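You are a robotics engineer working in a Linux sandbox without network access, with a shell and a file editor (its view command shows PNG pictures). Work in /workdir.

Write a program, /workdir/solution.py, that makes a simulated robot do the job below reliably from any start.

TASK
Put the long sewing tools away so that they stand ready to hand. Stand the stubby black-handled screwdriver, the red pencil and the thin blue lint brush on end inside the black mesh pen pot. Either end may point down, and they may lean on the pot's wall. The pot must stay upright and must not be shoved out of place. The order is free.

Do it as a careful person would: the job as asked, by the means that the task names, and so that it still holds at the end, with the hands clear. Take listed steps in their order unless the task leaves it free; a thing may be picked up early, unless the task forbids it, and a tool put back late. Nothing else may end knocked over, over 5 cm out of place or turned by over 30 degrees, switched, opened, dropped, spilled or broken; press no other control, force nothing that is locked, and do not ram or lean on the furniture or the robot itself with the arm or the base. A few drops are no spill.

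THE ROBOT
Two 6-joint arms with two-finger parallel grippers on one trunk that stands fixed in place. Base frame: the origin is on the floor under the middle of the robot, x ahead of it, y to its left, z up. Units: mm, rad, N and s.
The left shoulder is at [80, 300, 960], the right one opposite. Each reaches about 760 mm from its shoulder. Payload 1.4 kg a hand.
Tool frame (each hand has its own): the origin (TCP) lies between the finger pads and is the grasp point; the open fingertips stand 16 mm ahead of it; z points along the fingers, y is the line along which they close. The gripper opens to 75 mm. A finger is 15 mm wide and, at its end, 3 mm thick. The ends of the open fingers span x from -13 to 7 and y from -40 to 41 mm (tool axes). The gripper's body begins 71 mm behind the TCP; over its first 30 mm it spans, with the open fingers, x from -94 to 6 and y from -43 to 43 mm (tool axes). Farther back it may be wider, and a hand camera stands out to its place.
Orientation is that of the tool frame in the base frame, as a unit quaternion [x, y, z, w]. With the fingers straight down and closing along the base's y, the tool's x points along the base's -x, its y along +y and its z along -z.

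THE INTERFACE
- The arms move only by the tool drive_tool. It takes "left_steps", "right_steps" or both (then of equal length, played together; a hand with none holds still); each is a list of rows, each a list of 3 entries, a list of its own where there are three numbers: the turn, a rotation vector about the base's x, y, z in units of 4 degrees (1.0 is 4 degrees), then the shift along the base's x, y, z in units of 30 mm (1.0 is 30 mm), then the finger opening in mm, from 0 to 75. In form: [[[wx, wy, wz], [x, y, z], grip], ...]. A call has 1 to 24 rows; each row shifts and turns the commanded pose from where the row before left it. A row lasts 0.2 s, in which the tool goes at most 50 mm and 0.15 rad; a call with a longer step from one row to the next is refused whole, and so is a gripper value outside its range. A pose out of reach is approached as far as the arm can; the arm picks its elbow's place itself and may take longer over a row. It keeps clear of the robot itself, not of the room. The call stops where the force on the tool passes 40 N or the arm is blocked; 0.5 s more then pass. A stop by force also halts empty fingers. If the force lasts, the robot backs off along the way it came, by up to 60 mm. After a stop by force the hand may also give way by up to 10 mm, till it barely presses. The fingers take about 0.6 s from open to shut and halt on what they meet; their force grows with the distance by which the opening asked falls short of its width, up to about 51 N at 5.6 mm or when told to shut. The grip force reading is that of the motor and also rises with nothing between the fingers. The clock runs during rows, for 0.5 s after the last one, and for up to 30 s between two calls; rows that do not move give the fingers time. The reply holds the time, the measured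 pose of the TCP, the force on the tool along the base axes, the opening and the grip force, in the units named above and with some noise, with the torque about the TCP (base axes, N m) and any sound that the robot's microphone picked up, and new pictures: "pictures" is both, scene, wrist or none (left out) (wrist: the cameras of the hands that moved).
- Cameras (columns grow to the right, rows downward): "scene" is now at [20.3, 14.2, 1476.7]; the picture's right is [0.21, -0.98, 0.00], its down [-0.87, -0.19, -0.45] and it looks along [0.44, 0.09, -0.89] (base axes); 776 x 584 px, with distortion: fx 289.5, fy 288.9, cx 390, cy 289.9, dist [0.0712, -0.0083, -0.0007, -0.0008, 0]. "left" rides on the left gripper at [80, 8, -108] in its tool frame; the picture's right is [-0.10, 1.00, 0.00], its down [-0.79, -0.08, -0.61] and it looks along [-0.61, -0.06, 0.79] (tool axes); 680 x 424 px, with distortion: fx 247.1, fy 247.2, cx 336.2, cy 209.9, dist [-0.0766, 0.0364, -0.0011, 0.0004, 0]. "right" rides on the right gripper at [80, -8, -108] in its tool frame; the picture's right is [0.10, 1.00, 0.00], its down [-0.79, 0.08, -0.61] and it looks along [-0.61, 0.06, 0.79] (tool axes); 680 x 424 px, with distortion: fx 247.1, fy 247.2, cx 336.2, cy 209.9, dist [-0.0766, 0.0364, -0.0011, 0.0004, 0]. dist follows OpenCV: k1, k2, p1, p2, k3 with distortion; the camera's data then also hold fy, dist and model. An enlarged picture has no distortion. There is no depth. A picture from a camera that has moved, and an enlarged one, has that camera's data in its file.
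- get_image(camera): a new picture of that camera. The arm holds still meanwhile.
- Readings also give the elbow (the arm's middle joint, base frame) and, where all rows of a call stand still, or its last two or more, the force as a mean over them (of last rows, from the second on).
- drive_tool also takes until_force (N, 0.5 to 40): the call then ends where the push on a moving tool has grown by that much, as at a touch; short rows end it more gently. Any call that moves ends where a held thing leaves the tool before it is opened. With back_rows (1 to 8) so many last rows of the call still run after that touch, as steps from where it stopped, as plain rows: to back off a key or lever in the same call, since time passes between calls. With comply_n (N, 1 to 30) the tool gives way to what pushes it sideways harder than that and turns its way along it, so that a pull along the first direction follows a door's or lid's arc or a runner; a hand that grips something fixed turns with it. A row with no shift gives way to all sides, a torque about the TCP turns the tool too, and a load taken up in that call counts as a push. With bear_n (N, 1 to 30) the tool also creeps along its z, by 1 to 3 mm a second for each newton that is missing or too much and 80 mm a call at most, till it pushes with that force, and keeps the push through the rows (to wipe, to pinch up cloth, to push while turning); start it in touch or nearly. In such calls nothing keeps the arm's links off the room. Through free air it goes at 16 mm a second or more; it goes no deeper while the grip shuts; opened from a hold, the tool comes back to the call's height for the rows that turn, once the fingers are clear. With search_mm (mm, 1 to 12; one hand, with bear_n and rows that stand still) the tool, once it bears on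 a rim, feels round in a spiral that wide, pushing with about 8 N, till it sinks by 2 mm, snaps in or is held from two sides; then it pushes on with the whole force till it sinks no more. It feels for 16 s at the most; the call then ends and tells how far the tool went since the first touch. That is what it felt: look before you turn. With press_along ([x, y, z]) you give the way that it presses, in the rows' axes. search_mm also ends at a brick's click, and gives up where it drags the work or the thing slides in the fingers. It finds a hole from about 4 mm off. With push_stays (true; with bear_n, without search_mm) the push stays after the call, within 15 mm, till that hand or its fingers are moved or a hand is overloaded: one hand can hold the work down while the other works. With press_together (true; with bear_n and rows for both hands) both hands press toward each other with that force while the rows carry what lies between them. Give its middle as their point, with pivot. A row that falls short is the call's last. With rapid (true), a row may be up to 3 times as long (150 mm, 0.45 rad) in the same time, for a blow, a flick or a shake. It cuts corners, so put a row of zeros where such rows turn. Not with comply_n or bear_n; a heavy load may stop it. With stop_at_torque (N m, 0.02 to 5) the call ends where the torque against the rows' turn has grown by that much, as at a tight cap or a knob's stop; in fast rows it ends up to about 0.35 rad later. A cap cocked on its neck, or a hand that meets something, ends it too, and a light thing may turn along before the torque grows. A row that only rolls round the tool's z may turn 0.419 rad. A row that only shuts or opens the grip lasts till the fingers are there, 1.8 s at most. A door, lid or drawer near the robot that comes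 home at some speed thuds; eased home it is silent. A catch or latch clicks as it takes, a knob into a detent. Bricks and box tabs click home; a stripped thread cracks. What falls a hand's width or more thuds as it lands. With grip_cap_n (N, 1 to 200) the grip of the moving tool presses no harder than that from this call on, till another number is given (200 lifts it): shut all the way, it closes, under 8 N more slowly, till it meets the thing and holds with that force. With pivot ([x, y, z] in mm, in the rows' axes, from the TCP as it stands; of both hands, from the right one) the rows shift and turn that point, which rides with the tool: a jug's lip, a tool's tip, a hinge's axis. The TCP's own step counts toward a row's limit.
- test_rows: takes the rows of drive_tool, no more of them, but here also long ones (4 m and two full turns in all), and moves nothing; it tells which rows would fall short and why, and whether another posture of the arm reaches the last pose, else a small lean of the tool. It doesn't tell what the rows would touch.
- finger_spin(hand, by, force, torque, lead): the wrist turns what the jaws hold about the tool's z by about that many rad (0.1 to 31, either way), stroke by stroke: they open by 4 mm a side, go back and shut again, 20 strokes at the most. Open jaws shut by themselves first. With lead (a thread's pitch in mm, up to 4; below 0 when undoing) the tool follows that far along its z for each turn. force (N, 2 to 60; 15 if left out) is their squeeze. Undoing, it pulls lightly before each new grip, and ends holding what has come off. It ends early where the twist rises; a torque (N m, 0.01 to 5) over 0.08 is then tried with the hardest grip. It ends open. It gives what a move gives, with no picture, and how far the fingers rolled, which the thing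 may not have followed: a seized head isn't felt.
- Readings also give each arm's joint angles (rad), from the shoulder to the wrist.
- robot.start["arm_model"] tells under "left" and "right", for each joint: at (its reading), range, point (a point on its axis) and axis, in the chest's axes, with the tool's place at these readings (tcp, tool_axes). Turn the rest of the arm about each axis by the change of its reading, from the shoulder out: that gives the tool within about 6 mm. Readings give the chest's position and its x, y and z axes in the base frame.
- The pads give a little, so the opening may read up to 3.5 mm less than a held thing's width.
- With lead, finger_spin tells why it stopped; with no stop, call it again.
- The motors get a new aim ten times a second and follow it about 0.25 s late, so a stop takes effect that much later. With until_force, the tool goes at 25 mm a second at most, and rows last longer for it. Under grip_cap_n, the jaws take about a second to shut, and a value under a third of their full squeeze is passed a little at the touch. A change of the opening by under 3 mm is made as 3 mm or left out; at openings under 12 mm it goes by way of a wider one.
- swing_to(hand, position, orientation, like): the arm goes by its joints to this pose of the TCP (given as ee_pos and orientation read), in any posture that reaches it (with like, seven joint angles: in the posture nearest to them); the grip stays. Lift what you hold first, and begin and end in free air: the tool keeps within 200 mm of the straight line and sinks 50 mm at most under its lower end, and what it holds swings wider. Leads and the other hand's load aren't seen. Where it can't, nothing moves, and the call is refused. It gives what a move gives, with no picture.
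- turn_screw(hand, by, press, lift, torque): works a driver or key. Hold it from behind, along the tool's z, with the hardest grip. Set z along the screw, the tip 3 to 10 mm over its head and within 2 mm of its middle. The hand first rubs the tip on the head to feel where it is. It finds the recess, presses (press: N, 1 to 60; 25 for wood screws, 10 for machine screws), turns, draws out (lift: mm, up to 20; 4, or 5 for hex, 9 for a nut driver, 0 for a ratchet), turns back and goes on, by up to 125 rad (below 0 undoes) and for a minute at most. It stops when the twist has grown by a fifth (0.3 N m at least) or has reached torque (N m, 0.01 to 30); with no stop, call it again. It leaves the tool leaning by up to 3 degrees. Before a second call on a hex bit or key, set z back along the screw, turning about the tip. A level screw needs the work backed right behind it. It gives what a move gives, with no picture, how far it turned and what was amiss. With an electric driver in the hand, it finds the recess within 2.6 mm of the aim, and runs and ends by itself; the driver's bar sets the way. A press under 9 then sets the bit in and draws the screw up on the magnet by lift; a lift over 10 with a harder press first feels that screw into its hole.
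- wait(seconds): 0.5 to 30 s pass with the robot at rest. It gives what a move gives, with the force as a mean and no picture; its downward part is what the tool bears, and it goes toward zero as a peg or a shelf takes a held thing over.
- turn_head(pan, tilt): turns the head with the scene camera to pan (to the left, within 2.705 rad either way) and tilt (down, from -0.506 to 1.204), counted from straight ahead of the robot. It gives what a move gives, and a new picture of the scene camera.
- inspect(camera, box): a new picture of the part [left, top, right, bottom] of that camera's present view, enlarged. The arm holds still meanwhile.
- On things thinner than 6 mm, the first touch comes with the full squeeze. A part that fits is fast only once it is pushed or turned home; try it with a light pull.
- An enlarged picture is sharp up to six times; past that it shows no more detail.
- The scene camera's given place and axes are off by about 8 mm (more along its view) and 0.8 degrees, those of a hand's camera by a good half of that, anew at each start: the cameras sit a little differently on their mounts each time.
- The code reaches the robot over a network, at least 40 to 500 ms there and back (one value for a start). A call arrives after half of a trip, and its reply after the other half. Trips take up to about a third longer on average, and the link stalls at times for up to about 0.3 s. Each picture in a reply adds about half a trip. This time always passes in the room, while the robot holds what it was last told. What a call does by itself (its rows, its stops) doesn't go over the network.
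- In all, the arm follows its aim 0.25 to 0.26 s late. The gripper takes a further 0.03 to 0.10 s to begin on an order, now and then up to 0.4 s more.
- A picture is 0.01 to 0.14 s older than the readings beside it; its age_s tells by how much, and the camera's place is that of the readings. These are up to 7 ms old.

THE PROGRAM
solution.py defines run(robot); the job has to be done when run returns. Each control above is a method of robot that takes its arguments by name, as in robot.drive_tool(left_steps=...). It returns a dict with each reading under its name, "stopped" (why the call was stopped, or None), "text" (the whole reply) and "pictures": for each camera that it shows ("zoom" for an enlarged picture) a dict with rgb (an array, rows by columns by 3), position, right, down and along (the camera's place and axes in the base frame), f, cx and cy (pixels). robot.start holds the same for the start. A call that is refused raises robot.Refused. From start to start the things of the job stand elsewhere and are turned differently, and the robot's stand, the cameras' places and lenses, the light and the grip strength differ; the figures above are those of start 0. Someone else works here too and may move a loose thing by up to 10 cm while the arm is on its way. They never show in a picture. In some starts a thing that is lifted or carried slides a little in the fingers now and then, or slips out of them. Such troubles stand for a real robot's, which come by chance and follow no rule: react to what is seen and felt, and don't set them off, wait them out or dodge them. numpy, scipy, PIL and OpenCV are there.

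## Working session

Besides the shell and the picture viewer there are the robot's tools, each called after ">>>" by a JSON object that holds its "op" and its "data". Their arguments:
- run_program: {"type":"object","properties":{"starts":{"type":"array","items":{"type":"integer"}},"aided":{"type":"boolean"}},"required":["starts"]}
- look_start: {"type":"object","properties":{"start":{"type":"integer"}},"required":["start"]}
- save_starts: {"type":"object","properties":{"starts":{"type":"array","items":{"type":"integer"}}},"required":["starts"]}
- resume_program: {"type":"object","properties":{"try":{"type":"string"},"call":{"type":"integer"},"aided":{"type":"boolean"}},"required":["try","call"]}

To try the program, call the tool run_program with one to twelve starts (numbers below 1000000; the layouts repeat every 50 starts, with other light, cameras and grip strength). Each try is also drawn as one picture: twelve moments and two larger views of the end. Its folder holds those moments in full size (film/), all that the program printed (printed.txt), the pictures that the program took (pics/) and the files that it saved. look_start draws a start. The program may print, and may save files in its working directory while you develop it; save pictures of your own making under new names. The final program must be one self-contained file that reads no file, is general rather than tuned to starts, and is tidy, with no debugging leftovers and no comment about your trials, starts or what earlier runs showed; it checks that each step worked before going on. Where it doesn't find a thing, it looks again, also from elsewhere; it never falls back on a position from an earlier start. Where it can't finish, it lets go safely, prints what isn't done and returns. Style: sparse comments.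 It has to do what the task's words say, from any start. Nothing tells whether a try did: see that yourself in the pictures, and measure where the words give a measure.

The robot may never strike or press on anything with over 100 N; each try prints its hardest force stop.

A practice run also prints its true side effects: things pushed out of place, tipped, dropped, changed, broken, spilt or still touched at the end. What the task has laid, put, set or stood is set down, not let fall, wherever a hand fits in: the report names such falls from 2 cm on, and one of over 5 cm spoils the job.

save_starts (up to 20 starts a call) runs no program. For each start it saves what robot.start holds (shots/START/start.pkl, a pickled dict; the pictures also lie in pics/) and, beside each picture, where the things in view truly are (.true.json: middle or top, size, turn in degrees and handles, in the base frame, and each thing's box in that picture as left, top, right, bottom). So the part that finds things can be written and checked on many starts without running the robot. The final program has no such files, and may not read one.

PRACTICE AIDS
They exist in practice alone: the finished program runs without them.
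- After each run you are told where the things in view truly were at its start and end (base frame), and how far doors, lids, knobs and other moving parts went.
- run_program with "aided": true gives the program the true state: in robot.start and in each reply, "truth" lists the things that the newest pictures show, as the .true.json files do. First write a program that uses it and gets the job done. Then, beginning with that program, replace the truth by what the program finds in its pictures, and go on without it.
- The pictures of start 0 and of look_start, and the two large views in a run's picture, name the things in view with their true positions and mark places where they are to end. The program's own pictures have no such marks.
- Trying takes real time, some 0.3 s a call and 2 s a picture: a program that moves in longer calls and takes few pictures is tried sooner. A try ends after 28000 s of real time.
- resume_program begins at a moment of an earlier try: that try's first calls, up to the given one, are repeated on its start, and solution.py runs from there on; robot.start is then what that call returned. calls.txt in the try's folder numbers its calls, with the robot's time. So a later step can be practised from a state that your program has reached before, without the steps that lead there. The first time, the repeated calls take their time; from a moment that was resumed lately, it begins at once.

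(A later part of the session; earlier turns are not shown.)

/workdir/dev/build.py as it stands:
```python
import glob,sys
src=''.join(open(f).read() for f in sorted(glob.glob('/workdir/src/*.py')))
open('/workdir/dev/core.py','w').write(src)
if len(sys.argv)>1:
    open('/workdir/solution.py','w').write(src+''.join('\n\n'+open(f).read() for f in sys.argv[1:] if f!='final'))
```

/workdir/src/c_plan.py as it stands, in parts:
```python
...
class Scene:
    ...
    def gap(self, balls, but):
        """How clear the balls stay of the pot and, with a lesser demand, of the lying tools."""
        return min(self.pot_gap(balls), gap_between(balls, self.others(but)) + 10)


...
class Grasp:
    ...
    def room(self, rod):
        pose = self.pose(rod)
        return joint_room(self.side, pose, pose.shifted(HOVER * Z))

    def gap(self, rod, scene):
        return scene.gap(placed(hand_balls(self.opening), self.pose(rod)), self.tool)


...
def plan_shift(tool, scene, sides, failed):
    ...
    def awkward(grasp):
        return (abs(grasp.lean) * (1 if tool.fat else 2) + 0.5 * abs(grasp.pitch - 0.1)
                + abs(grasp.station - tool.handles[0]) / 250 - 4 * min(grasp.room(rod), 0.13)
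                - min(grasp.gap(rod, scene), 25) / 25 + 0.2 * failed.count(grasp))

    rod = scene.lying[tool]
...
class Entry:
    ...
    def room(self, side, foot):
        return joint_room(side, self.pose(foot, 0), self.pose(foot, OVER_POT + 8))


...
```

```bash
cd /workdir && python3 - <<'E'
s=open('src/c_plan.py').read()
a='''        return (abs(grasp.lean) * (1 if tool.fat else 2) + 0.5 * abs(grasp.pitch - 0.1)
                + abs(grasp.station - tool.handles[0]) / 250 - 4 * min(grasp.room(rod), 0.13)
                - min(grasp.gap(rod, scene), 25) / 25 + 0.2 * failed.count(grasp))
'''
b='''        return (abs(grasp.lean) * (1.4 if tool.fat else 2) + 0.4 * abs(grasp.pitch - 0.1)
                + abs(grasp.station - tool.handles[0]) / 250 - np.interp(grasp.room(rod), [0, 0.06, 0.16], [0, 0.3, 0.43])
                - min(grasp.gap(rod, scene), 25) / 25 + 0.2 * failed.count(grasp))
'''
assert a in s
open('src/c_plan.py','w').write(s.replace(a,b))
E
python3 dev/build.py dev/hook.py; python3 -u dev/t8.py 0 26 27 | sed 's/   */ ;; /g'
```

```text
0 ;; Sr s-27 p-12 l0 r0.21 g103 e110 |r2 p30 l0 y51 sl56 r0.10 e119/112/127 Sr s5 p24 l-28 r0.08 g27 e99 |r2 p25 l0 y61 sl65 r0.21 e99/99/108 ;; Sl s0 p0 l-32 r0.07 g64 e119 |l2 p25 l0 y64 sl65 r0.26 e119/102/102 ;; 7
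26 Sr s-27 p6 l36 r0.14 g49 e99 |r2 p30 l0 y67 sl52 r0.26 e99/78/78 ;; Sr s5 p-30 l0 r0.22 g155 e99 |r2 p25 l0 y67 sl65 r0.50 e98/51/69 ;; Sl s0 p6 l-16 r0.07 g56 e146 |l2 p25 l0 y78 sl65 r0.40 e158/40/68 ;; 8
27 Sr s-27 p-30 l0 r0.19 g44 e114 |r2 p30 l0 y66 sl52 r0.14 e115/115/132 ;; Sr s5 p6 l28 r0.06 g69 e122 |r2 p25 l0 y66 sl65 r0.37 e122/90/121 ;; Sl s-25 p6 l-16 r0.08 g25 e122 |l2 p25 l0 y64 sl65 r0.25 e122/91/91 ;; 7
```

>>> {"op": "run_program", "data": {"starts": [0,26,8,22,27,2], "aided": true}}

```text
start 0: the program ran to its end; ended at 848 s after 516 calls; force stops 1, the hardest at 40 N; side effects: none; picture: runs/010_start0/film.png
truly, at the start (base frame, mm): stubby screwdriver middle [485.0, -168.0, 796.0], turned 155.0 degrees; pen pot middle [579.0, 34.0, 829.0], turned -174.0 degrees; pencil middle [679.0, 232.0, 784.0], turned -98.0 degrees; lint brush middle [643.0, -74.0, 784.0], turned -87.0 degrees; marking chalk middle [771.0, 289.0, 783.0], turned -20.0 degrees; marking chalk middle [774.0, 361.0, 783.0], turned -70.0 degrees; calico swatch middle [774.0, -133.0, 780.0], its own corners [[707.0, -81.0, 781.0], [711.0, -180.0, 780.0], [840.0, -182.0, 780.0], [835.0, -84.0, 781.0]], 100% lying open; cotton swatch middle [783.0, 147.0, 780.0], its own corners [[729.0, 212.0, 780.0], [711.0, 115.0, 782.0], [836.0, 84.0, 780.0], [854.0, 181.0, 780.0]], 100% lying open
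truly, at the end (base frame, mm): stubby screwdriver middle [571.0, 34.0, 827.0], turned 32.0 degrees; pen pot middle [578.0, 40.0, 829.0], turned -167.0 degrees; pencil middle [590.0, 26.0, 856.0], turned 92.0 degrees; lint brush middle [591.0, -80.0, 784.0], turned -104.0 degrees
truly, parts that move: front machine bobbin cover slides from 0 (shut) to 32 (open) mm: 0 at the start, 0 to 0 on the way, 0 at the end; front machine presser foot slides from 0 (shut) to 9 (open) mm: -0 at the start, -0 to -0 on the way, -0 at the end; tweezers leg turns from 0 (shut) to 3 (open) degrees: -0 at the start, -0 to -0 on the way, -0 at the end; front machine tension dial turns from 0 (shut) to 200 (open) degrees: 80 at the start, 80 to 80 on the way, 80 at the end; front machine reverse lever slides from 0 (shut) to 13 (open) mm: -0 at the start, -0 to -0 on the way, -0 at the end; front machine stitch length dial turns from 0 (shut) to 120 (open) degrees: 40 at the start, 40 to 40 on the way, 40 at the end; front machine stitch dial turns from 0 (shut) to 180 (open) degrees: 0 at the start, 0 to 0 on the way, 0 at the end; front machine threader grip turns from 0 (shut) to 10 (open) degrees: -0 at the start, -0 to -0 on the way, -0 at the end
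Trying again: the screwdriver may have been moved
Trying again: stopped in row 3 (right hand): the force on the tool passed its limit at 40 N (the readings are from after the stop); the commanded pose is now the measured one
Trying again: the lint brush left the fingers
Trying again: the lint brush may have been moved
Trying again: the lint brush is not between the fingers
Trying again: the lint brush is not between the fingers
Trying again: the lint brush is not between the fingers
Trying again: the lint brush is not between the fingers
Trying again: the lint brush is not between the fingers
Trying again: the lint brush is not between the fingers
Trying again: the lint brush is not between the fingers
Trying again: the lint brush is not between the fingers
Trying again: the lint brush is not between the fingers
Trying again: the lint brush is not between the fingers
Not done: the lint brush is not seen to stand in the pot.

start 26: the program did not end by itself; ended at 777 s after 469 calls; force stops 0; side effects: none; picture: runs/010_start26/film.png
truly, at the start (base frame, mm): stubby screwdriver middle [659.0, -91.0, 796.0], turned 122.0 degrees; pen pot middle [499.0, 25.0, 829.0], turned 61.0 degrees; pencil middle [626.0, 211.0, 784.0], turned -115.0 degrees; lint brush middle [606.0, -213.0, 784.0], turned -166.0 degrees; marking chalk middle [771.0, 289.0, 783.0], turned -20.0 degrees; marking chalk middle [774.0, 361.0, 783.0], turned -70.0 degrees; calico swatch middle [774.0, -133.0, 780.0], its own corners [[707.0, -81.0, 781.0], [711.0, -180.0, 780.0], [840.0, -182.0, 780.0], [835.0, -84.0, 781.0]], 100% lying open; cotton swatch middle [783.0, 147.0, 780.0], its own corners [[729.0, 212.0, 780.0], [711.0, 115.0, 782.0], [836.0, 84.0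, 780.0], [854.0, 181.0, 780.0]], 100% lying open
truly, at the end (base frame, mm): stubby screwdriver middle [504.0, 55.0, 832.0], turned -149.0 degrees; pen pot middle [499.0, 48.0, 829.0], turned 59.0 degrees; lint brush middle [606.0, -213.0, 784.0], turned -166.0 degrees; cotton swatch middle [783.0, 147.0, 780.0], its own corners [[729.0, 212.0, 780.0], [711.0, 115.0, 782.0], [836.0, 84.0, 780.0], [854.0, 181.0, 780.0]], 100% lying open
truly, parts that move: front machine bobbin cover slides from 0 (shut) to 32 (open) mm: 0 at the start, 0 to 0 on the way, 0 at the end; front machine threader grip turns from 0 (shut) to 10 (open) degrees: -0 at the start, -0 to -0 on the way, -0 at the end; front machine needle bar slides from 0 (shut) to 32 (open) mm: 0 at the start, 0 to 0 on the way, 0 at the end; front machine presser foot slides from 0 (shut) to 9 (open) mm: -0 at the start, -0 to -0 on the way, -0 at the end; tweezers leg turns from 0 (shut) to 3 (open) degrees: -0 at the start, -0 to -0 on the way, -0 at the end; front machine tension dial turns from 0 (shut) to 200 (open) degrees: 80 at the start, 80 to 80 on the way, 80 at the end; front machine needle clamp screw turns from 0 (shut) to 180 (open) degrees: 0 at the start, 0 to 0 on the way, 0 at the end; front machine take-up lever slides from 0 (shut) to 46 (open) mm: 0 at the start, 0 to 0 on the way, 0 at the end
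Trying again: the lint brush is not between the fingers
Trying again: the lint brush is not between the fingers
Trying again: the lint brush is not between the fingers
Trying again: the lint brush is not between the fingers
Trying again: the lint brush is not between the fingers
Trying again: the lint brush is not between the fingers
Trying again: the lint brush is not between the fingers
Trying again: the lint brush is not between the fingers
Trying again: the lint brush is not between the fingers
Trying again: the lint brush is not between the fingers
Trying again: the lint brush is not between the fingers
Trying again: the lint brush is not between the fingers

start 8: the program did not end by itself; ended at 388 s after 222 calls; force stops 0; side effects: none; picture: runs/010_start8/film.png
truly, at the start (base frame, mm): stubby screwdriver middle [486.0, -179.0, 796.0], turned -68.0 degrees; pen pot middle [634.0, -71.0, 829.0], turned 51.0 degrees; pencil middle [551.0, 113.0, 784.0], turned 2.0 degrees; lint brush middle [578.0, -303.0, 784.0], turned -174.0 degrees; marking chalk middle [774.0, 261.0, 783.0], turned -70.0 degrees; calico swatch middle [774.0, -233.0, 780.0], its own corners [[707.0, -181.0, 781.0], [711.0, -280.0, 780.0], [840.0, -282.0, 780.0], [835.0, -184.0, 781.0]], 100% lying open; marking chalk middle [771.0, 189.0, 783.0], turned -20.0 degrees; denim swatch middle [773.0, -94.0, 781.0], its own corners [[721.0, -28.0, 781.0], [700.0, -124.0, 781.0], [824.0, -157.0, 781.0], [845.0, -61.0, 781.0]], 100% lying open
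truly, at the end (base frame, mm): stubby screwdriver middle [633.0, -70.0, 818.0], turned 41.0 degrees; pen pot middle [633.0, -70.0, 829.0], turned 50.0 degrees; pencil middle [551.0, 113.0, 784.0], turned 2.0 degrees; lint brush middle [578.0, -303.0, 784.0], turned -174.0 degrees
truly, parts that move: front machine bobbin cover slides from 0 (shut) to 32 (open) mm: 0 at the start, 0 to 0 on the way, 0 at the end; front machine presser foot slides from 0 (shut) to 9 (open) mm: -0 at the start, -0 to -0 on the way, -0 at the end; tweezers leg turns from 0 (shut) to 3 (open) degrees: -0 at the start, -0 to -0 on the way, -0 at the end; front machine threader grip turns from 0 (shut) to 10 (open) degrees: -0 at the start, -0 to -0 on the way, -0 at the end; front machine needle bar slides from 0 (shut) to 32 (open) mm: 0 at the start, 0 to 0 on the way, 0 at the end; front machine needle clamp screw turns from 0 (shut) to 180 (open) degrees: 0 at the start, 0 to 0 on the way, 0 at the end; front machine presser foot lever turns from 0 (shut) to 62 (open) degrees: -0 at the start, -0 to -0 on the way, -0 at the end; front machine take-up lever slides from 0 (shut) to 46 (open) mm: 0 at the start, 0 to 0 on the way, 0 at the end
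Trying again: the lint brush is not where it was
Trying again: the lint brush is not where it was
Trying again: the lint brush is not where it was
Trying again: the lint brush is not between the fingers
Trying again: the lint brush is not where it was
Trying again: the lint brush is not between the fingers
Trying again: the lint brush is not between the fingers
Trying again: the lint brush is not where it was
Trying again: the lint brush is not between the fingers
Trying again: the lint brush is not where it was
Trying again: the lint brush is not between the fingers
Trying again: the lint brush is not where it was
Trying again: the pencil is not between the fingers

start 22: the program ran to its end; ended at 326 s after 229 calls; force stops 0; side effects: none; picture: runs/010_start22/film.png
truly, at the start (base frame, mm): stubby screwdriver middle [428.0, -263.0, 796.0], turned -41.0 degrees; pen pot middle [510.0, -15.0, 829.0], turned -92.0 degrees; pencil middle [471.0, 272.0, 784.0], turned 117.0 degrees; lint brush middle [589.0, -109.0, 784.0], turned -81.0 degrees; marking chalk middle [724.0, 311.0, 783.0], turned -70.0 degrees; marking chalk middle [721.0, 239.0, 783.0], turned -20.0 degrees; calico swatch middle [724.0, -183.0, 780.0], its own corners [[657.0, -131.0, 781.0], [661.0, -230.0, 780.0], [790.0, -232.0, 780.0], [785.0, -134.0, 781.0]], 100% lying open; cotton swatch middle [733.0, 97.0, 780.0], its own corners [[679.0, 162.0, 780.0], [661.0, 65.0, 782.0], [786.0, 34.0, 780.0], [804.0, 131.0, 780.0]], 100% lying open; denim swatch middle [723.0, -44.0, 781.0], its own corners [[671.0, 22.0, 781.0], [650.0, -74.0, 781.0], [774.0, -107.0, 781.0], [795.0, -11.0, 781.0]], 100% lying open
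truly, at the end (base frame, mm): stubby screwdriver middle [516.0, -5.0, 832.0], turned -98.0 degrees; pen pot middle [512.0, -12.0, 829.0], turned -91.0 degrees; pencil middle [509.0, -30.0, 856.0], turned -74.0 degrees; lint brush middle [515.0, -21.0, 842.0], turned -121.0 degrees
truly, parts that move: front machine bobbin cover slides from 0 (shut) to 32 (open) mm: 0 at the start, 0 to 0 on the way, 0 at the end; front machine threader grip turns from 0 (shut) to 10 (open) degrees: -0 at the start, -0 to -0 on the way, -0 at the end
All three tools stand in the pot.

start 27: the program ran to its end; ended at 470 s after 332 calls; force stops 0; side effects: none; picture: runs/010_start27/film.png
truly, at the start (base frame, mm): stubby screwdriver middle [583.0, -243.0, 796.0], turned 169.0 degrees; pen pot middle [555.0, -11.0, 829.0], turned 92.0 degrees; pencil middle [602.0, 130.0, 784.0], turned -133.0 degrees; lint brush middle [665.0, -235.0, 784.0], turned 100.0 degrees; marking chalk middle [774.0, 311.0, 783.0], turned -70.0 degrees; marking chalk middle [771.0, 239.0, 783.0], turned -20.0 degrees; calico swatch middle [774.0, -183.0, 780.0], its own corners [[707.0, -131.0, 781.0], [711.0, -230.0, 780.0], [840.0, -232.0, 780.0], [835.0, -134.0, 781.0]], 100% lying open; cotton swatch middle [783.0, 97.0, 780.0], its own corners [[729.0, 162.0, 780.0], [711.0, 65.0, 782.0], [836.0, 34.0, 780.0], [854.0, 131.0, 780.0]], 100% lying open
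truly, at the end (base frame, mm): stubby screwdriver middle [552.0, -18.0, 827.0], turned 66.0 degrees; pen pot middle [555.0, -10.0, 829.0], turned 94.0 degrees; pencil middle [569.0, -30.0, 860.0], turned -108.0 degrees; lint brush middle [538.0, -1.0, 838.0], turned 56.0 degrees
truly, parts that move: front machine bobbin cover slides from 0 (shut) to 32 (open) mm: 0 at the start, 0 to 0 on the way, 0 at the end; front machine threader grip turns from 0 (shut) to 10 (open) degrees: -0 at the start, -0 to -0 on the way, -0 at the end; front machine needle bar slides from 0 (shut) to 32 (open) mm: 0 at the start, 0 to 0 on the way, 0 at the end; front machine needle clamp screw turns from 0 (shut) to 180 (open) degrees: 0 at the start, 0 to 0 on the way, 0 at the end; front machine presser foot slides from 0 (shut) to 9 (open) mm: -0 at the start, -0 to -0 on the way, -0 at the end; front machine presser foot lever turns from 0 (shut) to 62 (open) degrees: -0 at the start, -0 to -0 on the way, -0 at the end; front machine take-up lever slides from 0 (shut) to 46 (open) mm: 0 at the start, 0 to 0 on the way, 0 at the end; tweezers leg turns from 0 (shut) to 3 (open) degrees: -0 at the start, -0 to -0 on the way, -0 at the end
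All three tools stand in the pot.

start 2: the program ran to its end; ended at 1078 s after 731 calls; force stops 0; side effects: pencil is still touched; picture: runs/010_start2/film.png
truly, at the start (base frame, mm): stubby screwdriver middle [497.0, -67.0, 796.0], turned -67.0 degrees; pen pot middle [639.0, 21.0, 829.0], turned -15.0 degrees; pencil middle [640.0, 196.0, 784.0], turned -100.0 degrees; lint brush middle [628.0, -268.0, 784.0], turned -98.0 degrees; marking chalk middle [774.0, 311.0, 783.0], turned -70.0 degrees; marking chalk middle [771.0, 239.0, 783.0], turned -20.0 degrees; calico swatch middle [774.0, -183.0, 780.0], its own corners [[707.0, -131.0, 781.0], [711.0, -230.0, 780.0], [840.0, -232.0, 780.0], [835.0, -134.0, 781.0]], 100% lying open; cotton swatch middle [783.0, 97.0, 780.0], its own corners [[729.0, 162.0, 780.0], [711.0, 65.0, 782.0], [836.0, 34.0, 780.0], [854.0, 131.0, 780.0]], 100% lying open
truly, at the end (base frame, mm): stubby screwdriver middle [647.0, -1.0, 818.0], turned -50.0 degrees; pen pot middle [644.0, -1.0, 829.0], turned -21.0 degrees; pencil middle [689.0, 2.0, 865.0], turned -36.0 degrees; lint brush middle [631.0, -21.0, 842.0], turned -1.0 degrees; denim swatch middle [773.0, -44.0, 781.0], its own corners [[721.0, 22.0, 781.0], [700.0, -74.0, 781.0], [824.0, -107.0, 781.0], [845.0, -11.0, 781.0]], 100% lying open; cotton swatch middle [783.0, 97.0, 780.0], its own corners [[729.0, 162.0, 780.0], [711.0, 65.0, 782.0], [836.0, 34.0, 780.0], [854.0, 131.0, 780.0]], 100% lying open; calico swatch middle [774.0, -183.0, 780.0], its own corners [[707.0, -131.0, 781.0], [711.0, -230.0, 780.0], [840.0, -232.0, 780.0], [835.0, -134.0, 781.0]], 100% lying open; marking chalk middle [771.0, 239.0, 783.0],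 turned -20.0 degrees; duster middle [925.0, 13.0, 781.0], its own corners [[855.0, 73.0, 781.0], [864.0, -56.0, 781.0], [994.0, -47.0, 781.0], [984.0, 82.0, 781.0]], 100% lying open; thimble middle [950.0, 150.0, 790.0], turned -90.0 degrees; marking chalk middle [774.0, 311.0, 783.0], turned -70.0 degrees; broken plastic bobbin middle [975.0, -90.0, 786.0], turned -60.0 degrees; empty bobbin middle [970.0, -120.0, 786.0], turned -90.0 degrees; empty parts tray middle [890.0, 270.0, 789.0], turned -90.0 degrees; empty bobbin middle [970.0, -165.0, 786.0], turned -90.0 degrees; cardigan button middle [1058.0, 20.0, 784.0], turned -16.0 degrees
truly, parts that move: front machine threader grip turns from 0 (shut) to 10 (open) degrees: -0 at the start, -0 to -0 on the way, -0 at the end; front machine needle bar slides from 0 (shut) to 32 (open) mm: 0 at the start, 0 to 0 on the way, 0 at the end; front machine presser foot slides from 0 (shut) to 9 (open) mm: -0 at the start, -0 to -0 on the way, -0 at the end; tweezers leg turns from 0 (shut) to 3 (open) degrees: -0 at the start, -0 to -0 on the way, -0 at the end; front machine tension dial turns from 0 (shut) to 200 (open) degrees: 80 at the start, 80 to 80 on the way, 80 at the end; front machine bobbin cover slides from 0 (shut) to 32 (open) mm: 0 at the start, 0 to 0 on the way, 0 at the end; front machine needle threader slides from 0 (shut) to 34 (open) mm: -0 at the start, -0 to -0 on the way, -0 at the end; front machine needle clamp screw turns from 0 (shut) to 180 (open) degrees: 0 at the start, 0 to 0 on the way, 0 at the end
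Trying again: the pot is out of this hand's reach
Trying again: the pot is out of this hand's reach
Trying again: the pencil is not between the fingers
Trying again: the pencil may have been moved
Trying again: the pencil may have been moved
Trying again: the pencil is not between the fingers
Trying again: the pencil may have been moved
Trying again: the pot does not stay in its place
Trying again: row 1 steps farther than a row can; nothing moved
Trying again: row 1 steps farther than a row can; nothing moved
Trying again: row 1 steps farther than a row can; nothing moved
Trying again: row 1 steps farther than a row can; nothing moved
Trying again: row 1 steps farther than a row can; nothing moved
Trying again: row 1 steps farther than a row can; nothing moved
Trying again: row 1 steps farther than a row can; nothing moved
Trying again: row 1 steps farther than a row can; nothing moved
Trying again: row 1 steps farther than a row can; nothing moved
Trying again: row 1 steps farther than a row can; nothing moved
Trying again: row 1 steps farther than a row can; nothing moved
Trying again: row 1 steps farther than a row can; nothing moved
Trying again: row 1 steps farther than a row can; nothing moved
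Trying again: row 1 steps farther than a row can; nothing moved
Trying again: row 1 steps farther than a row can; nothing moved
Trying again: row 1 steps farther than a row can; nothing moved
Trying again: row 1 steps farther than a row can; nothing moved
Trying again: row 1 steps farther than a row can; nothing moved
Trying again: row 1 steps farther than a row can; nothing moved
Trying again: row 1 steps farther than a row can; nothing moved
Trying again: row 1 steps farther than a row can; nothing moved
Trying again: row 1 steps farther than a row can; nothing moved
Trying again: row 1 steps farther than a row can; nothing moved
Trying again: row 1 steps farther than a row can; nothing moved
Trying again: row 1 steps farther than a row can; nothing moved
Trying again: row 1 steps farther than a row can; nothing moved
Trying again: row 1 steps farther than a row can; nothing moved
Trying again: row 1 steps farther than a row can; nothing moved
Trying again: row 1 steps farther than a row can; nothing moved
Not done: the pencil is not seen to stand in the pot.
```

```bash
cd /workdir && ls . src dev runs | head -120; wc -l src/*.py; cat src/a_geo.py
```

```text
.:
dev
pics
runs
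shots
solution.py
src
src_v1
start0

dev:
align.py
build.py
calls.py
common.py
core.py
e1.py
fitcam.py
hook.py
ik.py
kin.py
ls.py
m0.png
m1.png
mont.py
reach.py
replay.py
rv.py
t.png
t1.py
t10.py
t11.py
t12.py
t13.py
t14.py
t2.png
t2.py
t3.py
t4.py
t5.py
t6.py
t7.py
t8.py
t9.py
tile.py
truecam.py

runs:
003_start4
004_start21
004_start4
005_start4
006_start13
007_start0
007_start22
007_start26
007_start8
008_start22
009_start22
010_start0
010_start2
010_start22
010_start26
010_start27
010_start8

src:
a_geo.py
b_see.py
c_plan.py
d_arm.py
e_job.py
  268 src/a_geo.py
  284 src/b_see.py
  244 src/c_plan.py
  150 src/d_arm.py
  307 src/e_job.py
 1253 total
"""Stand the screwdriver, the lint brush and the pencil in the pen pot (mm, rad, base frame)."""
import copy
import itertools
from collections import Counter
from dataclasses import dataclass, field, replace

import cv2
import numpy as np
from scipy.spatial.transform import Rotation

X, Y, Z = np.eye(3)
DEG = np.pi / 180
SIDES = ("left", "right")
TABLE = 780.0
POT_FLOOR, POT_RIM = TABLE + 4, TABLE + 98
POT_INNER, POT_OUTER = 37.0, 40.5


def turn(vector):
    return Rotation.from_rotvec(vector).as_matrix()


def rotvec(matrix):
    return Rotation.from_matrix(matrix).as_rotvec()


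def norm(v):
    return np.linalg.norm(v, axis=-1)


def unit(v):
    return v / np.maximum(norm(v), 1e-9)[..., None]


def heading(yaw, slope=0.0):
    yaw, slope = np.broadcast_arrays(yaw, slope)
    return np.stack([np.cos(yaw) * np.cos(slope), np.sin(yaw) * np.cos(slope), np.sin(slope)], -1)


def bearing(v):
    return np.arctan2(v[..., 1], v[..., 0])


def wrap(angle):
    return (angle + np.pi) % (2 * np.pi) - np.pi


def ramp(value, low, high):
    return np.clip((value - low) / (high - low), 0, 1)


def grid(*axes):
    return np.stack(np.meshgrid(*axes, indexing="ij"), -1).reshape(-1, len(axes)).astype(float)


def span(half, step):
    return np.arange(-half, half + step / 2, step)


def maximise(score, start, spread, rounds=14, size=160):
    """Cross-entropy search; score takes a batch of parameter rows."""
    rng = np.random.default_rng(0)
    mean, cov = np.array(start, float), np.diag(np.square(spread, dtype=float))
    best = mean
    for _ in range(rounds):
        rows = rng.multivariate_normal(mean, cov, size, method="eigh")
        rows[0], rows[1] = best, mean
        values = score(rows)
        elite = rows[np.argsort(-values)[:size // 8]]
        best = elite[0]
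        cov = 0.25 * cov + 0.75 * (elite - mean).T @ (elite - mean) / len(elite)
        mean = elite.mean(0)
    return best, values.max()


@dataclass
class Pose:
    p: np.ndarray
    R: np.ndarray

    def place(self, local):
        return self.p + local @ self.R.T

    def local(self, points):
        return (points - self.p) @ self.R

    def shifted(self, by):
        return Pose(self.p + by, self.R)

    def turned(self, rotation, about):
        return Pose(about + rotation @ (self.p - about), rotation @ self.R)


@dataclass
class Rod:
    """A tool's middle and its direction toward the working end."""
    c: np.ndarray
    d: np.ndarray

    def at(self, station):
        return self.c + np.multiply.outer(station, self.d)

    def shifted(self, by):
        return Rod(self.c + by, self.d)

    def carried(self, hand):
        return Rod(hand.place(self.c), hand.R @ self.d)

    def within(self, hand):
        return Rod(hand.local(self.c), self.d @ hand.R)


# ---------------------------------------------------------------- arm and hand

UPPER_ARM, FOREARM, WRIST_LINK = 264.0, np.array([245.0, 0, 60]), 74.0
FOREARM_BEND = np.arctan2(FOREARM[2], FOREARM[0])
WRIST_TO_TCP = np.array([44.0, 0, 166.3])
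TOOL_AT_ZERO = np.column_stack([-Z, Y, X])
STRETCH = 505.0  # from shoulder to wrist; a straighter arm shakes and misreads its force
JOINT_LOW = np.array([-2.5, -1.53, -np.inf, -1.536, -1.45, -2.06])
JOINT_HIGH = np.array([2.5, 2.05, 3.0, 1.536, 1.45, 2.06])
FINGER_FRONT, FINGER_HEEL, FINGER_END = 6.0, -4.0, 16.0


def outward(side):
    return 1 if side == "left" else -1


def arm_root(side):
    return np.array([60.0, 300.0 * outward(side), 960.0])


def spin(axis, angle):
    c, s = np.cos(angle), np.sin(angle)
    i, j = (axis + 1) % 3, (axis + 2) % 3
    matrix = np.eye(3)
    matrix[i, i], matrix[i, j], matrix[j, i], matrix[j, j] = c, -s, s, c
    return matrix


def forward(side, q):
    frame = spin(2, q[0])
    point = arm_root(side) + 20 * frame[:, 0]
    for angle, link in ((q[1], UPPER_ARM * Z), (q[2] - np.pi / 2, FOREARM), (q[3], WRIST_LINK * X)):
        frame = frame @ spin(1, angle)
        point = point + frame @ link
    R = frame @ spin(2, q[4]) @ spin(0, q[5]) @ TOOL_AT_ZERO
    return Pose(point + R @ WRIST_TO_TCP, R)


def inverse(side, pose):
    """Joint angles; a pose beyond reach gives a straight elbow."""
    v = pose.p - pose.R @ WRIST_TO_TCP - arm_root(side)
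    yaw = bearing(v)
    frame = spin(2, -yaw) @ pose.R @ TOOL_AT_ZERO.T
    swing = np.arcsin(np.clip(frame[1, 0], -1, 1))
    pitch = np.arctan2(-frame[2, 0], frame[0, 0])
    frame = spin(2, -swing) @ spin(1, -pitch) @ frame
    r = np.hypot(v[0], v[1]) - 20 - WRIST_LINK * np.cos(pitch)
    h = v[2] + WRIST_LINK * np.sin(pitch)
    a, b, d = UPPER_ARM, norm(FOREARM), np.hypot(r, h)
    shoulder = np.arctan2(r, h) - np.arccos(np.clip((a * a + d * d - b * b) / (2 * a * d), -1, 1))
    elbow = np.arccos(np.clip((d * d - a * a - b * b) / (2 * a * b), -1, 1)) + FOREARM_BEND
    wrist = pitch - shoulder - elbow + np.pi / 2
    return np.array([yaw, shoulder, elbow, wrist, swing, np.arctan2(frame[2, 1], frame[1, 1])])


def joint_room(side, *poses):
    """The least margin to a joint's limit, in rad; 20 mm short of full stretch count as 0.1."""
    q = np.array([inverse(side, pose) for pose in poses])
    stretch = norm(UPPER_ARM * X + norm(FOREARM) * heading(q[:, 2] - FOREARM_BEND))
    return min((q - JOINT_LOW).min(), (JOINT_HIGH - q).min(), (STRETCH - stretch.max()) / 200)


def hand_axes(yaw, pitch, lean=0.0):
    """Fingers down with the tool's x toward yaw, then pitched that way and leant sideways."""
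    d = heading(yaw)
    return np.column_stack([d, np.cross(d, Z), -Z]) @ spin(0, lean) @ spin(1, pitch)


def finger_back(z):
    return np.interp(z, [-48, -40, -32, FINGER_END], [-95, -68, -52, FINGER_HEEL])


def finger_thickness(z):
    return np.interp(z, [-58, -14, FINGER_END], [22, 6, 2])


def finger_points(opening, heights, across=2):
    z, share = grid(heights, np.linspace(0, 1, across)).T
    x = FINGER_FRONT + share * (finger_back(z) - FINGER_FRONT)
    return [np.vstack([np.column_stack([x, sign * (opening / 2 + thick), z]) for thick in (0 * z, finger_thickness(z))])
            for sign in (-1, 1)]


def hand_balls(opening):
    """The hand as rows of (x, y, z, radius) in the tool frame."""
    fingers = np.vstack(finger_points(opening, [16, 8, 0, -8, -16, -24, -32, -40, -48, -62], 4))
    parts = [(fingers, 0), (grid([-95, -60, -25, 7], [-47, 0, 47], [-65, -100]), 0),
             (grid([-44], [0], [-110, -140]), 34), (grid([-44], [0], [-190]), 62),
             (grid([0, 25, 50], [0], [-120]), 14), (grid([82], [0], [-118]), 25)]
    return np.vstack([np.column_stack([points, np.full(len(points), radius)]) for points, radius in parts])


# ---------------------------------------------------------------- the tools

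RED, BLUE, DARK, SEEN = range(4)


@dataclass(eq=False)
class Tool:
    name: str
    profile: list        # (station, radius) along the axis
    marks: list          # (from, to, colour, weight); a negative weight means "not this colour"
    axis_height: float   # when it lies on the table
    holds: list          # stations to hold it by for the pot; the farther end goes down
    pitches: list        # of the hand for such a hold, in degrees, the best first
    handles: list        # stations to hold it by for a move on the table, the best first

    @property
    def half(self):
        return self.profile[-1][0]

    @property
    def fat(self):
        return self.axis_height > 10

    @property
    def rest(self):
        """The station on which it lies."""
        return -30.0 if self.fat else 0.0

    def resting(self, rod, table=TABLE):
        return rod.shifted((table + self.axis_height - rod.at(self.rest)[2]) * Z)

    def radius(self, station):
        return np.interp(station, *zip(*self.profile))

    def balls(self, rod):
        first = self.profile[0][0] + (12 if self.fat else 0)
        stations = np.linspace(first, self.half, int(self.half / 3))
        return np.column_stack([rod.at(stations), self.radius(stations)])


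SCREWDRIVER = Tool(
    "screwdriver",
    [(-47, 4), (-43, 12), (-38, 16.5), (-34, 17.5), (-21, 17), (-11, 15), (-4, 12.3), (2, 13.5), (6, 11),
     (6.5, 3), (43, 3), (47, 1.5)],
    [(-45, 5, DARK, 1.0), (-62, -54, DARK, -1.0), (32, 45, DARK, 1.5), (48, 55, DARK, -1.0)],
    16.5, [-32], [30, 25], [-27])
BRUSH = Tool(
    "lint brush",
    [(-59, 2.8), (0, 3.6), (41, 3.7), (59, 5)],
    [(-58.5, 27.5, BLUE, 1.0), (-68, -60, BLUE, -1.0), (29, 39, BLUE, -1.0), (29, 39, DARK, -1.0),
     (42, 58, DARK, 1.0), (60, 68, DARK, -1.0)],
    3.6, [-45], [25, 18, 10], [5, -20, 20, -45])
PENCIL = Tool(
    "pencil",
    [(-87.5, 3.5), (71.5, 3.7), (87.5, 1)],
    [(-64.5, 71.5, RED, 1.0), (-87, -78, RED, 0.7), (-77, -66, RED, -1.0), (73, 85, RED, -1.0)],
    3.6, [-52, 54], [25, 18, 10, 2], [0, -25, 25, -50, 55])
TOOLS = (SCREWDRIVER, BRUSH, PENCIL)


def lower_end(tool, held):
    """Which end of a held tool goes down (1: the working end), and where that end is in the tool frame."""
    way = 1 if held.d[0] > 0 else -1
    return way, held.at(way * tool.half)
```

```bash
cd /workdir && cat src/b_see.py
```

```text
# ---------------------------------------------------------------- seeing

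def camera_of(picture):
    u, _, vt = np.linalg.svd(np.column_stack([picture[k] for k in ("right", "down", "along")]))
    return Pose(np.array(picture["position"], float), u @ vt)


class View:
    """A picture as maps of colour evidence (-0.5 to 0.5, and 0 where hidden), with its camera."""

    def __init__(self, picture, distance):
        self.camera = camera_of(picture)
        self.focal = np.array([picture["f"], picture.get("fy", picture["f"])])
        self.centre = np.array([picture["cx"], picture["cy"]])
        self.dist = picture.get("dist")
        self.image = cv2.GaussianBlur(picture["rgb"].astype(np.float32), (0, 0), 0.6)
        self.maps = self._evidence(self.image.copy(), picture["f"] / distance)
        self.size = np.array(picture["rgb"].shape[1::-1])

    @staticmethod
    def _evidence(image, pixels_per_mm):
        reach = int(1.2 * pixels_per_mm + 0.2)
        if reach:  # closes the pot's mesh
            kernel = cv2.getStructuringElement(cv2.MORPH_ELLIPSE, (2 * reach + 1,) * 2)
            image = cv2.morphologyEx(image, cv2.MORPH_CLOSE, kernel)
        image /= np.percentile(image.max(2), 85)
        r, g, b = np.moveaxis(image, 2, 0)
        red = ramp((r - g - np.maximum(g - b, 0)) / (r + 0.15), 0.1, 0.35)
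        blue = ramp((b - r) / (b + 0.15), 0.08, 0.24)
        dark = ramp(image.max(2), 0.72, 0.24) * (1 - 0.7 * np.maximum(red, blue))
        return np.dstack([red - 0.5, blue - 0.5, dark - 0.5, np.ones_like(r)]).astype(np.float32)

    def show_change(self, earlier):
        """Replaces every colour's evidence by that of a change since an earlier picture of the same part."""
        now, then = self.image + 20, earlier.image + 20
        ratio = np.log(now / then)
        change = cv2.GaussianBlur(norm(ratio - np.median(ratio, axis=(0, 1))), (0, 0), 1.0)
        self.maps[..., :SEEN] = ramp(change, 0.2, 0.7)[..., None] - 0.5

    def project(self, points):
        q = self.camera.local(points)
        depth = np.maximum(q[..., 2], 1e-3)
        x, y = np.clip(q[..., 0] / depth, -9, 9), np.clip(q[..., 1] / depth, -9, 9)
        if self.dist is not None:
            k1, k2, p1, p2 = self.dist[:4]
            r = np.minimum(x * x + y * y, 3.5)
            gain = 1 + k1 * r + k2 * r * r
            x, y = (x * gain + 2 * p1 * x * y + p2 * (r + 2 * x * x),
                    y * gain + 2 * p2 * x * y + p1 * (r + 2 * y * y))
        return np.stack([x, y], -1) * self.focal + self.centre

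    def sample(self, points):
        pixels = self.project(points.reshape(-1, 3)).astype(np.float32)
        block = np.resize(pixels, (len(pixels) // 256 + 1, 256, 2))
        found = cv2.remap(self.maps, block, None, cv2.INTER_LINEAR)
        return found.reshape(-1, 4)[:len(pixels)].reshape(points.shape[:-1] + (4,))

    def hide(self, points, margin=2):
        mask = np.zeros(self.maps.shape[:2], np.uint8)
        hull = cv2.convexHull(np.round(self.project(points)).astype(np.int32))
        cv2.fillConvexPoly(mask, hull, 1)
        cv2.polylines(mask, [hull], True, 1, 2 * margin + 1)
        self.maps[mask > 0] = 0

    def hide_hand(self, hand, opening, margin=2):
        for heights in ([16, -14], [-14, -32], [-32, -48, -62]):
            for points in finger_points(opening, heights):
                self.hide(hand.place(points), margin)
        reach = max(47, opening / 2 + 22)
        self.hide(hand.place(grid([-95, 7], [-reach, reach], [-60, -100])), margin)
        self.hide(hand.place(grid([-75, -13], [-31, 31], [-100, -150])), margin)

    def hide_tool(self, tool, rod, margin=3.0):
        around = unit(grid([-1, 0, 1], [-1, 0, 1], [-1, 0, 1]))
        balls = tool.balls(rod)
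        for part in np.array_split(balls, 4):
            self.hide((part[:, None, :3] + (part[:, None, 3:] + margin) * around).reshape(-1, 3), 4)


def tool_contrast(view, tool, centres, axes, blur=0.0):
    """For each pose and station: how the station stands out in its colour, whether it is seen, its weight."""
    parts = []
    for low, high, colour, weight in tool.marks:
        edges = np.linspace(low, high, int((high - low) / (3 + blur)) + 2)
        parts += [(s, colour, weight * (edges[1] - edges[0])) for s in (edges[1:] + edges[:-1]) / 2]
    stations, colours, weights = np.array(parts).T
    radius = np.where(weights > 0, tool.radius(stations), 3.0)[:, None]
    inner = radius * np.array([-0.8, -0.4, 0, 0.4, 0.8])
    outer = radius * np.array([1.05, 1.3]) + blur + np.array([1.0, 2.5])
    middle = centres[:, None] + stations[:, None] * axes[:, None]
    across = unit(np.cross(axes, centres - view.camera.p))
    found = view.sample(middle[:, :, None] + np.hstack([inner, outer, -outer])[..., None] * across[:, None, None])
    own = np.take_along_axis(found, colours.astype(int)[None, :, None, None], 3)[..., 0]
    steps = own[..., :5].mean(2) - np.stack([own[..., 5:7].mean(2), own[..., 7:].mean(2)])
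    return np.maximum(steps.min(0), 0) + np.minimum(steps.max(0), 0), found[..., :5, SEEN].mean(2), weights


def tool_score(view, tool, centres, axes, blur=0.0):
    """About the length, in mm across the line of sight, over which the picture agrees with each pose."""
    contrast, seen, weights = tool_contrast(view, tool, centres, axes, blur)
    return ((contrast - 0.15 * (weights > 0)) * seen) @ weights * norm(np.cross(axes, unit(centres - view.camera.p)))


def tool_quality(view, tool, rod):
    """Mean contrast of the visible stations, and the share of the tool that they make up."""
    contrast, seen, weights = tool_contrast(view, tool, rod.c[None], rod.d[None])
    shown = seen[0] * np.maximum(weights, 0)
    return contrast[0] @ shown / max(shown.sum(), 1), shown.sum() / np.maximum(weights, 0).sum()


def is_plain(view, tool, rod, least=0.5):
    contrast, share = tool_quality(view, tool, rod)
    return contrast > 0.33 and share > least


def in_batches(score, rows, size=500):
    return np.concatenate([score(rows[i:i + size]) for i in range(0, len(rows), size)])


def pot_score(view, feet, blur=0.0):
    """Contrast of the rim and of the outline of the base, 1 at best, for each foot point."""
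    radial = heading(np.arange(40) * 9 * DEG)
    total = 0
    for height, is_rim in ((94.7, True), (4.0, False)):
        middle = feet[:, None] + height * Z + 38.7 * radial
        normal = unit(np.cross(np.cross(Z, radial), middle - view.camera.p))
        sideways = (normal * radial).sum(2, keepdims=True)
        normal = normal * np.sign(sideways)
        half = np.hypot(1.9 * sideways, 3.6 * normal[..., 2:])
        beyond = half + blur + np.array([1.0, 2.5])
        if is_rim:
            offsets = np.concatenate([half * np.array([-0.7, -0.25, 0.25, 0.7]), beyond, -beyond], 2)
        else:
            steps = blur + np.array([0.7, 1.5, 2.5, 4.0])
            offsets = np.concatenate([half - steps, half + steps], 2)
        dark = view.sample(middle[:, :, None] + offsets[..., None] * normal[:, :, None])[..., DARK]
        total = total + (dark[..., :4].mean(2) - dark[..., 4:].mean(2)).mean(1) * (0.7 if is_rim else 0.3)
    return total


def fit_mount(view, hand, opening):
    """How far the hand's camera sits from its stated place (tool axes), from the outline of the fingers."""
    z = np.linspace(14, -40, 16)
    edge, out = [], []
    for sign in (-1, 1):
        edge += [np.column_stack([FINGER_FRONT + 0 * z, sign * (opening / 2 + finger_thickness(z)), z]),
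                 np.column_stack([finger_back(z), sign * opening / 2 + 0 * z, z])[:12],
                 np.tile([FINGER_FRONT, sign * (opening / 2 + 1), FINGER_END], (4, 1))]
        out += [np.tile(sign * Y, (16, 1)), np.tile(-sign * Y, (12, 1)), np.tile([0.8, 0, 0.6], (4, 1))]
    edge, out = np.vstack(edge), np.vstack(out)

    def score(rows, steps):
        probes = edge[:, None] + np.concatenate([-steps, steps])[:, None] * out[:, None]
        dark = view.sample(hand.place(probes - rows[:, None, None]))[..., DARK]
        return (dark[..., :len(steps)].mean(2) - dark[..., len(steps):].mean(2)).mean(1)

    rows = grid(span(14, 2), span(14, 2), span(14, 2))
    start = rows[in_batches(lambda r: score(r, np.array([1.0, 2.5, 4.0])), rows).argmax()]
    return maximise(lambda r: score(r, np.array([0.4, 1.0, 1.8])), start, [2, 1, 2])


def table_spots(middle, half_x, half_y, step, height):
    return grid(middle[0] + span(half_x, step), middle[1] + span(half_y, step), [height])


def fit_lying(view, tool, rod, scale=0.0):
    """Refines the pose of a lying tool; scale lets it lie nearer to or farther from the camera."""
    def poses(rows):
        rest = rod.at(tool.rest) + rows[:, :1] * X + rows[:, 1:2] * Y
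        axes = heading(bearing(rod.d) + rows[:, 2], np.clip(rows[:, 4], -14 * DEG, 14 * DEG))
        return rest + rows[:, 3:4] * (rest - view.camera.p) - tool.rest * axes, axes

    def score(rows):
        return tool_score(view, tool, *poses(rows)) - 600 * rows[:, 3] ** 2 - 25 * rows[:, 4] ** 2

    row, best = maximise(score, np.zeros(5), [4, 4, 4 / tool.half, scale, 6 * DEG if tool.fat else 0], 18)
    return Rod(*(part[0] for part in poses(row[None]))), best


def find_lying(view, tool, spots, yaws, scale=0.0):
    """The tool with its middle at one of the spots, and its score; None if nothing there is like it."""
    colour = tool.marks[0][2]
    ring = spots[:, None] + (2 * tool.radius(0) + 3) * heading(np.arange(12) * 30 * DEG)
    stands_out = view.sample(spots)[:, colour] - view.sample(ring)[..., colour].mean(1)
    order = np.argsort(-stands_out)[:400]
    order = order[stands_out[order] > 0.25]
    if not len(order):
        return None, 0
    rows = grid(order, np.arange(*yaws, (10 if tool.fat else 4) * DEG))
    centres, axes = spots[rows[:, 0].astype(int)], heading(rows[:, 1])
    scores = in_batches(lambda i: tool_score(view, tool, centres[i], axes[i], 2.5), np.arange(len(rows)))
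    fits = []
    for _ in range(3):
        best = scores.argmax()
        fits.append(fit_lying(view, tool, Rod(centres[best], axes[best]), scale))
        scores[(norm(centres - centres[best]) < 25) & (axes @ axes[best] > 0.8)] = -np.inf
    rod, score = max(fits, key=lambda fit: fit[1])
    return (rod, score) if is_plain(view, tool, rod) else (None, 0)


def fit_pot(view, foot, spread):
    row, score = maximise(lambda rows: pot_score(view, foot + rows), np.zeros(3), spread)
    return foot + row, score


def find_pot(view, spots):
    """The middle of the pot's foot, near one of the spots, and its score."""
    scores = in_batches(lambda feet: pot_score(view, feet, 3.0), spots)
    return fit_pot(view, spots[scores.argmax()], [3, 3, 3 if np.ptp(spots[:, 2]) else 0])


def hide_rim(view, foot):
    around = heading(np.arange(25) * 15 * DEG)
    for pair in zip(around, around[1:]):
        view.hide(foot + np.vstack([r * np.array(pair) + h * Z for r in (POT_INNER, POT_OUTER) for h in (91, 98)]), 1)


def hide_pot(view, foot, height=POT_RIM - TABLE):
    around = POT_OUTER * heading(np.arange(24) * 15 * DEG)
    view.hide(foot + np.vstack([around, around + height * Z]))


def find_handle(view, foot):
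    """The screwdriver as it leans in the pot, from the round top of its handle; None if there is none."""
    view = copy.deepcopy(view)
    hide_pot(view, foot, 8)
    first = unit(np.cross(foot - view.camera.p, Z))
    angles = np.linspace(-20, 200, 23)[:, None] * DEG
    out = np.cos(angles) * first + np.sin(angles) * unit(np.cross(first, foot - view.camera.p))
    spots = grid(span(21, 1.5), span(21, 1.5), [81])
    spots = spots[norm(spots[:, :2]) < 21]
    probes = out[:, None] * np.array([5, 11, 15, 19, 21.5])[:, None]
    found = view.sample(foot + spots[:, None, None] + probes)
    dark = found[..., DARK]
    scores = ((dark[..., :3].mean(2) - dark[..., 3:].mean(2)) * found[..., 2, SEEN]).mean(1)
    top = spots[scores.argmax()]
    down = unit((POT_FLOOR - TABLE) * Z - 0.5 * top * (X + Y) - top)
    return Rod(foot + top + 32 * down, down) if scores.max() > 0.2 else None, scores.max()


def find_standing(view, tool, way, foot):
    """The tool as it leans in the pot with that end down (1: the working end), or None; and its score."""
    if tool.fat:
        return find_handle(view, foot)
    room = POT_INNER - 3

    def poses(rows):
        low = np.column_stack([rows[:, :2], np.full(len(rows), POT_FLOOR - TABLE)])
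        up = unit(np.column_stack([rows[:, 2:] - rows[:, :2], np.full(len(rows), POT_RIM - POT_FLOOR)]))
        return foot + low + tool.half * up, -way * up

    def score(rows, blur=0.0):
        outside = np.maximum(norm(rows[:, :2]) - room, 0) + np.maximum(norm(rows[:, 2:]) - room, 0)
        return tool_score(view, tool, *poses(rows), blur) - outside

    rows = grid(*[span(33, 6)] * 4)
    rows = rows[np.maximum(norm(rows[:, :2]), norm(rows[:, 2:])) < room]
    row, best = maximise(score, rows[in_batches(lambda r: score(r, 2.0), rows).argmax()], [4, 4, 4, 4])
    rod = Rod(*(part[0] for part in poses(row[None])))
    return rod if best > 7 else None, best


def fit_carried(view, tool, held, hand):
    """From the change in the head's view: how the tool sits in the fingers, the hand's offset, and the score."""
    way, _ = lower_end(tool, held)
    marks = [(max(tool.half - 90, -20), tool.half - 1, 1.0), (tool.half + 2, tool.half + 14, -1.0)]
    outline = replace(tool, marks=[(*sorted((way * a, way * b)), DARK, weight) for a, b, weight in marks])
    station = (FINGER_END * Z - held.c) @ held.d
    spread = np.array([3.5, 3.5, 5.0, (9 if tool.fat else 4) * DEG])

    def in_hand(rows):
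        axes = Rotation.from_rotvec(rows[:, 3:] * Y).apply(held.d)
        return held.at(station) + (rows[:, 2:3] - station) * axes, axes

    def score(rows, blur=0.0):
        centres, axes = in_hand(rows)
        centres = hand.place(centres) + rows[:, :1] * X + rows[:, 1:2] * Y
        return tool_score(view, outline, centres, axes @ hand.R.T, blur) - np.log1p((rows / spread) ** 2).sum(1)

    rows = grid(span(6, 6), span(9, 3), span(24, 6), span(5, 0.4) * spread[3])
    row, best = maximise(score, rows[in_batches(lambda r: score(r, 1.0), rows).argmax()], 0.6 * spread, 20)
    return Rod(*(part[0] for part in in_hand(row[None]))), row[0] * X + row[1] * Y, best
```

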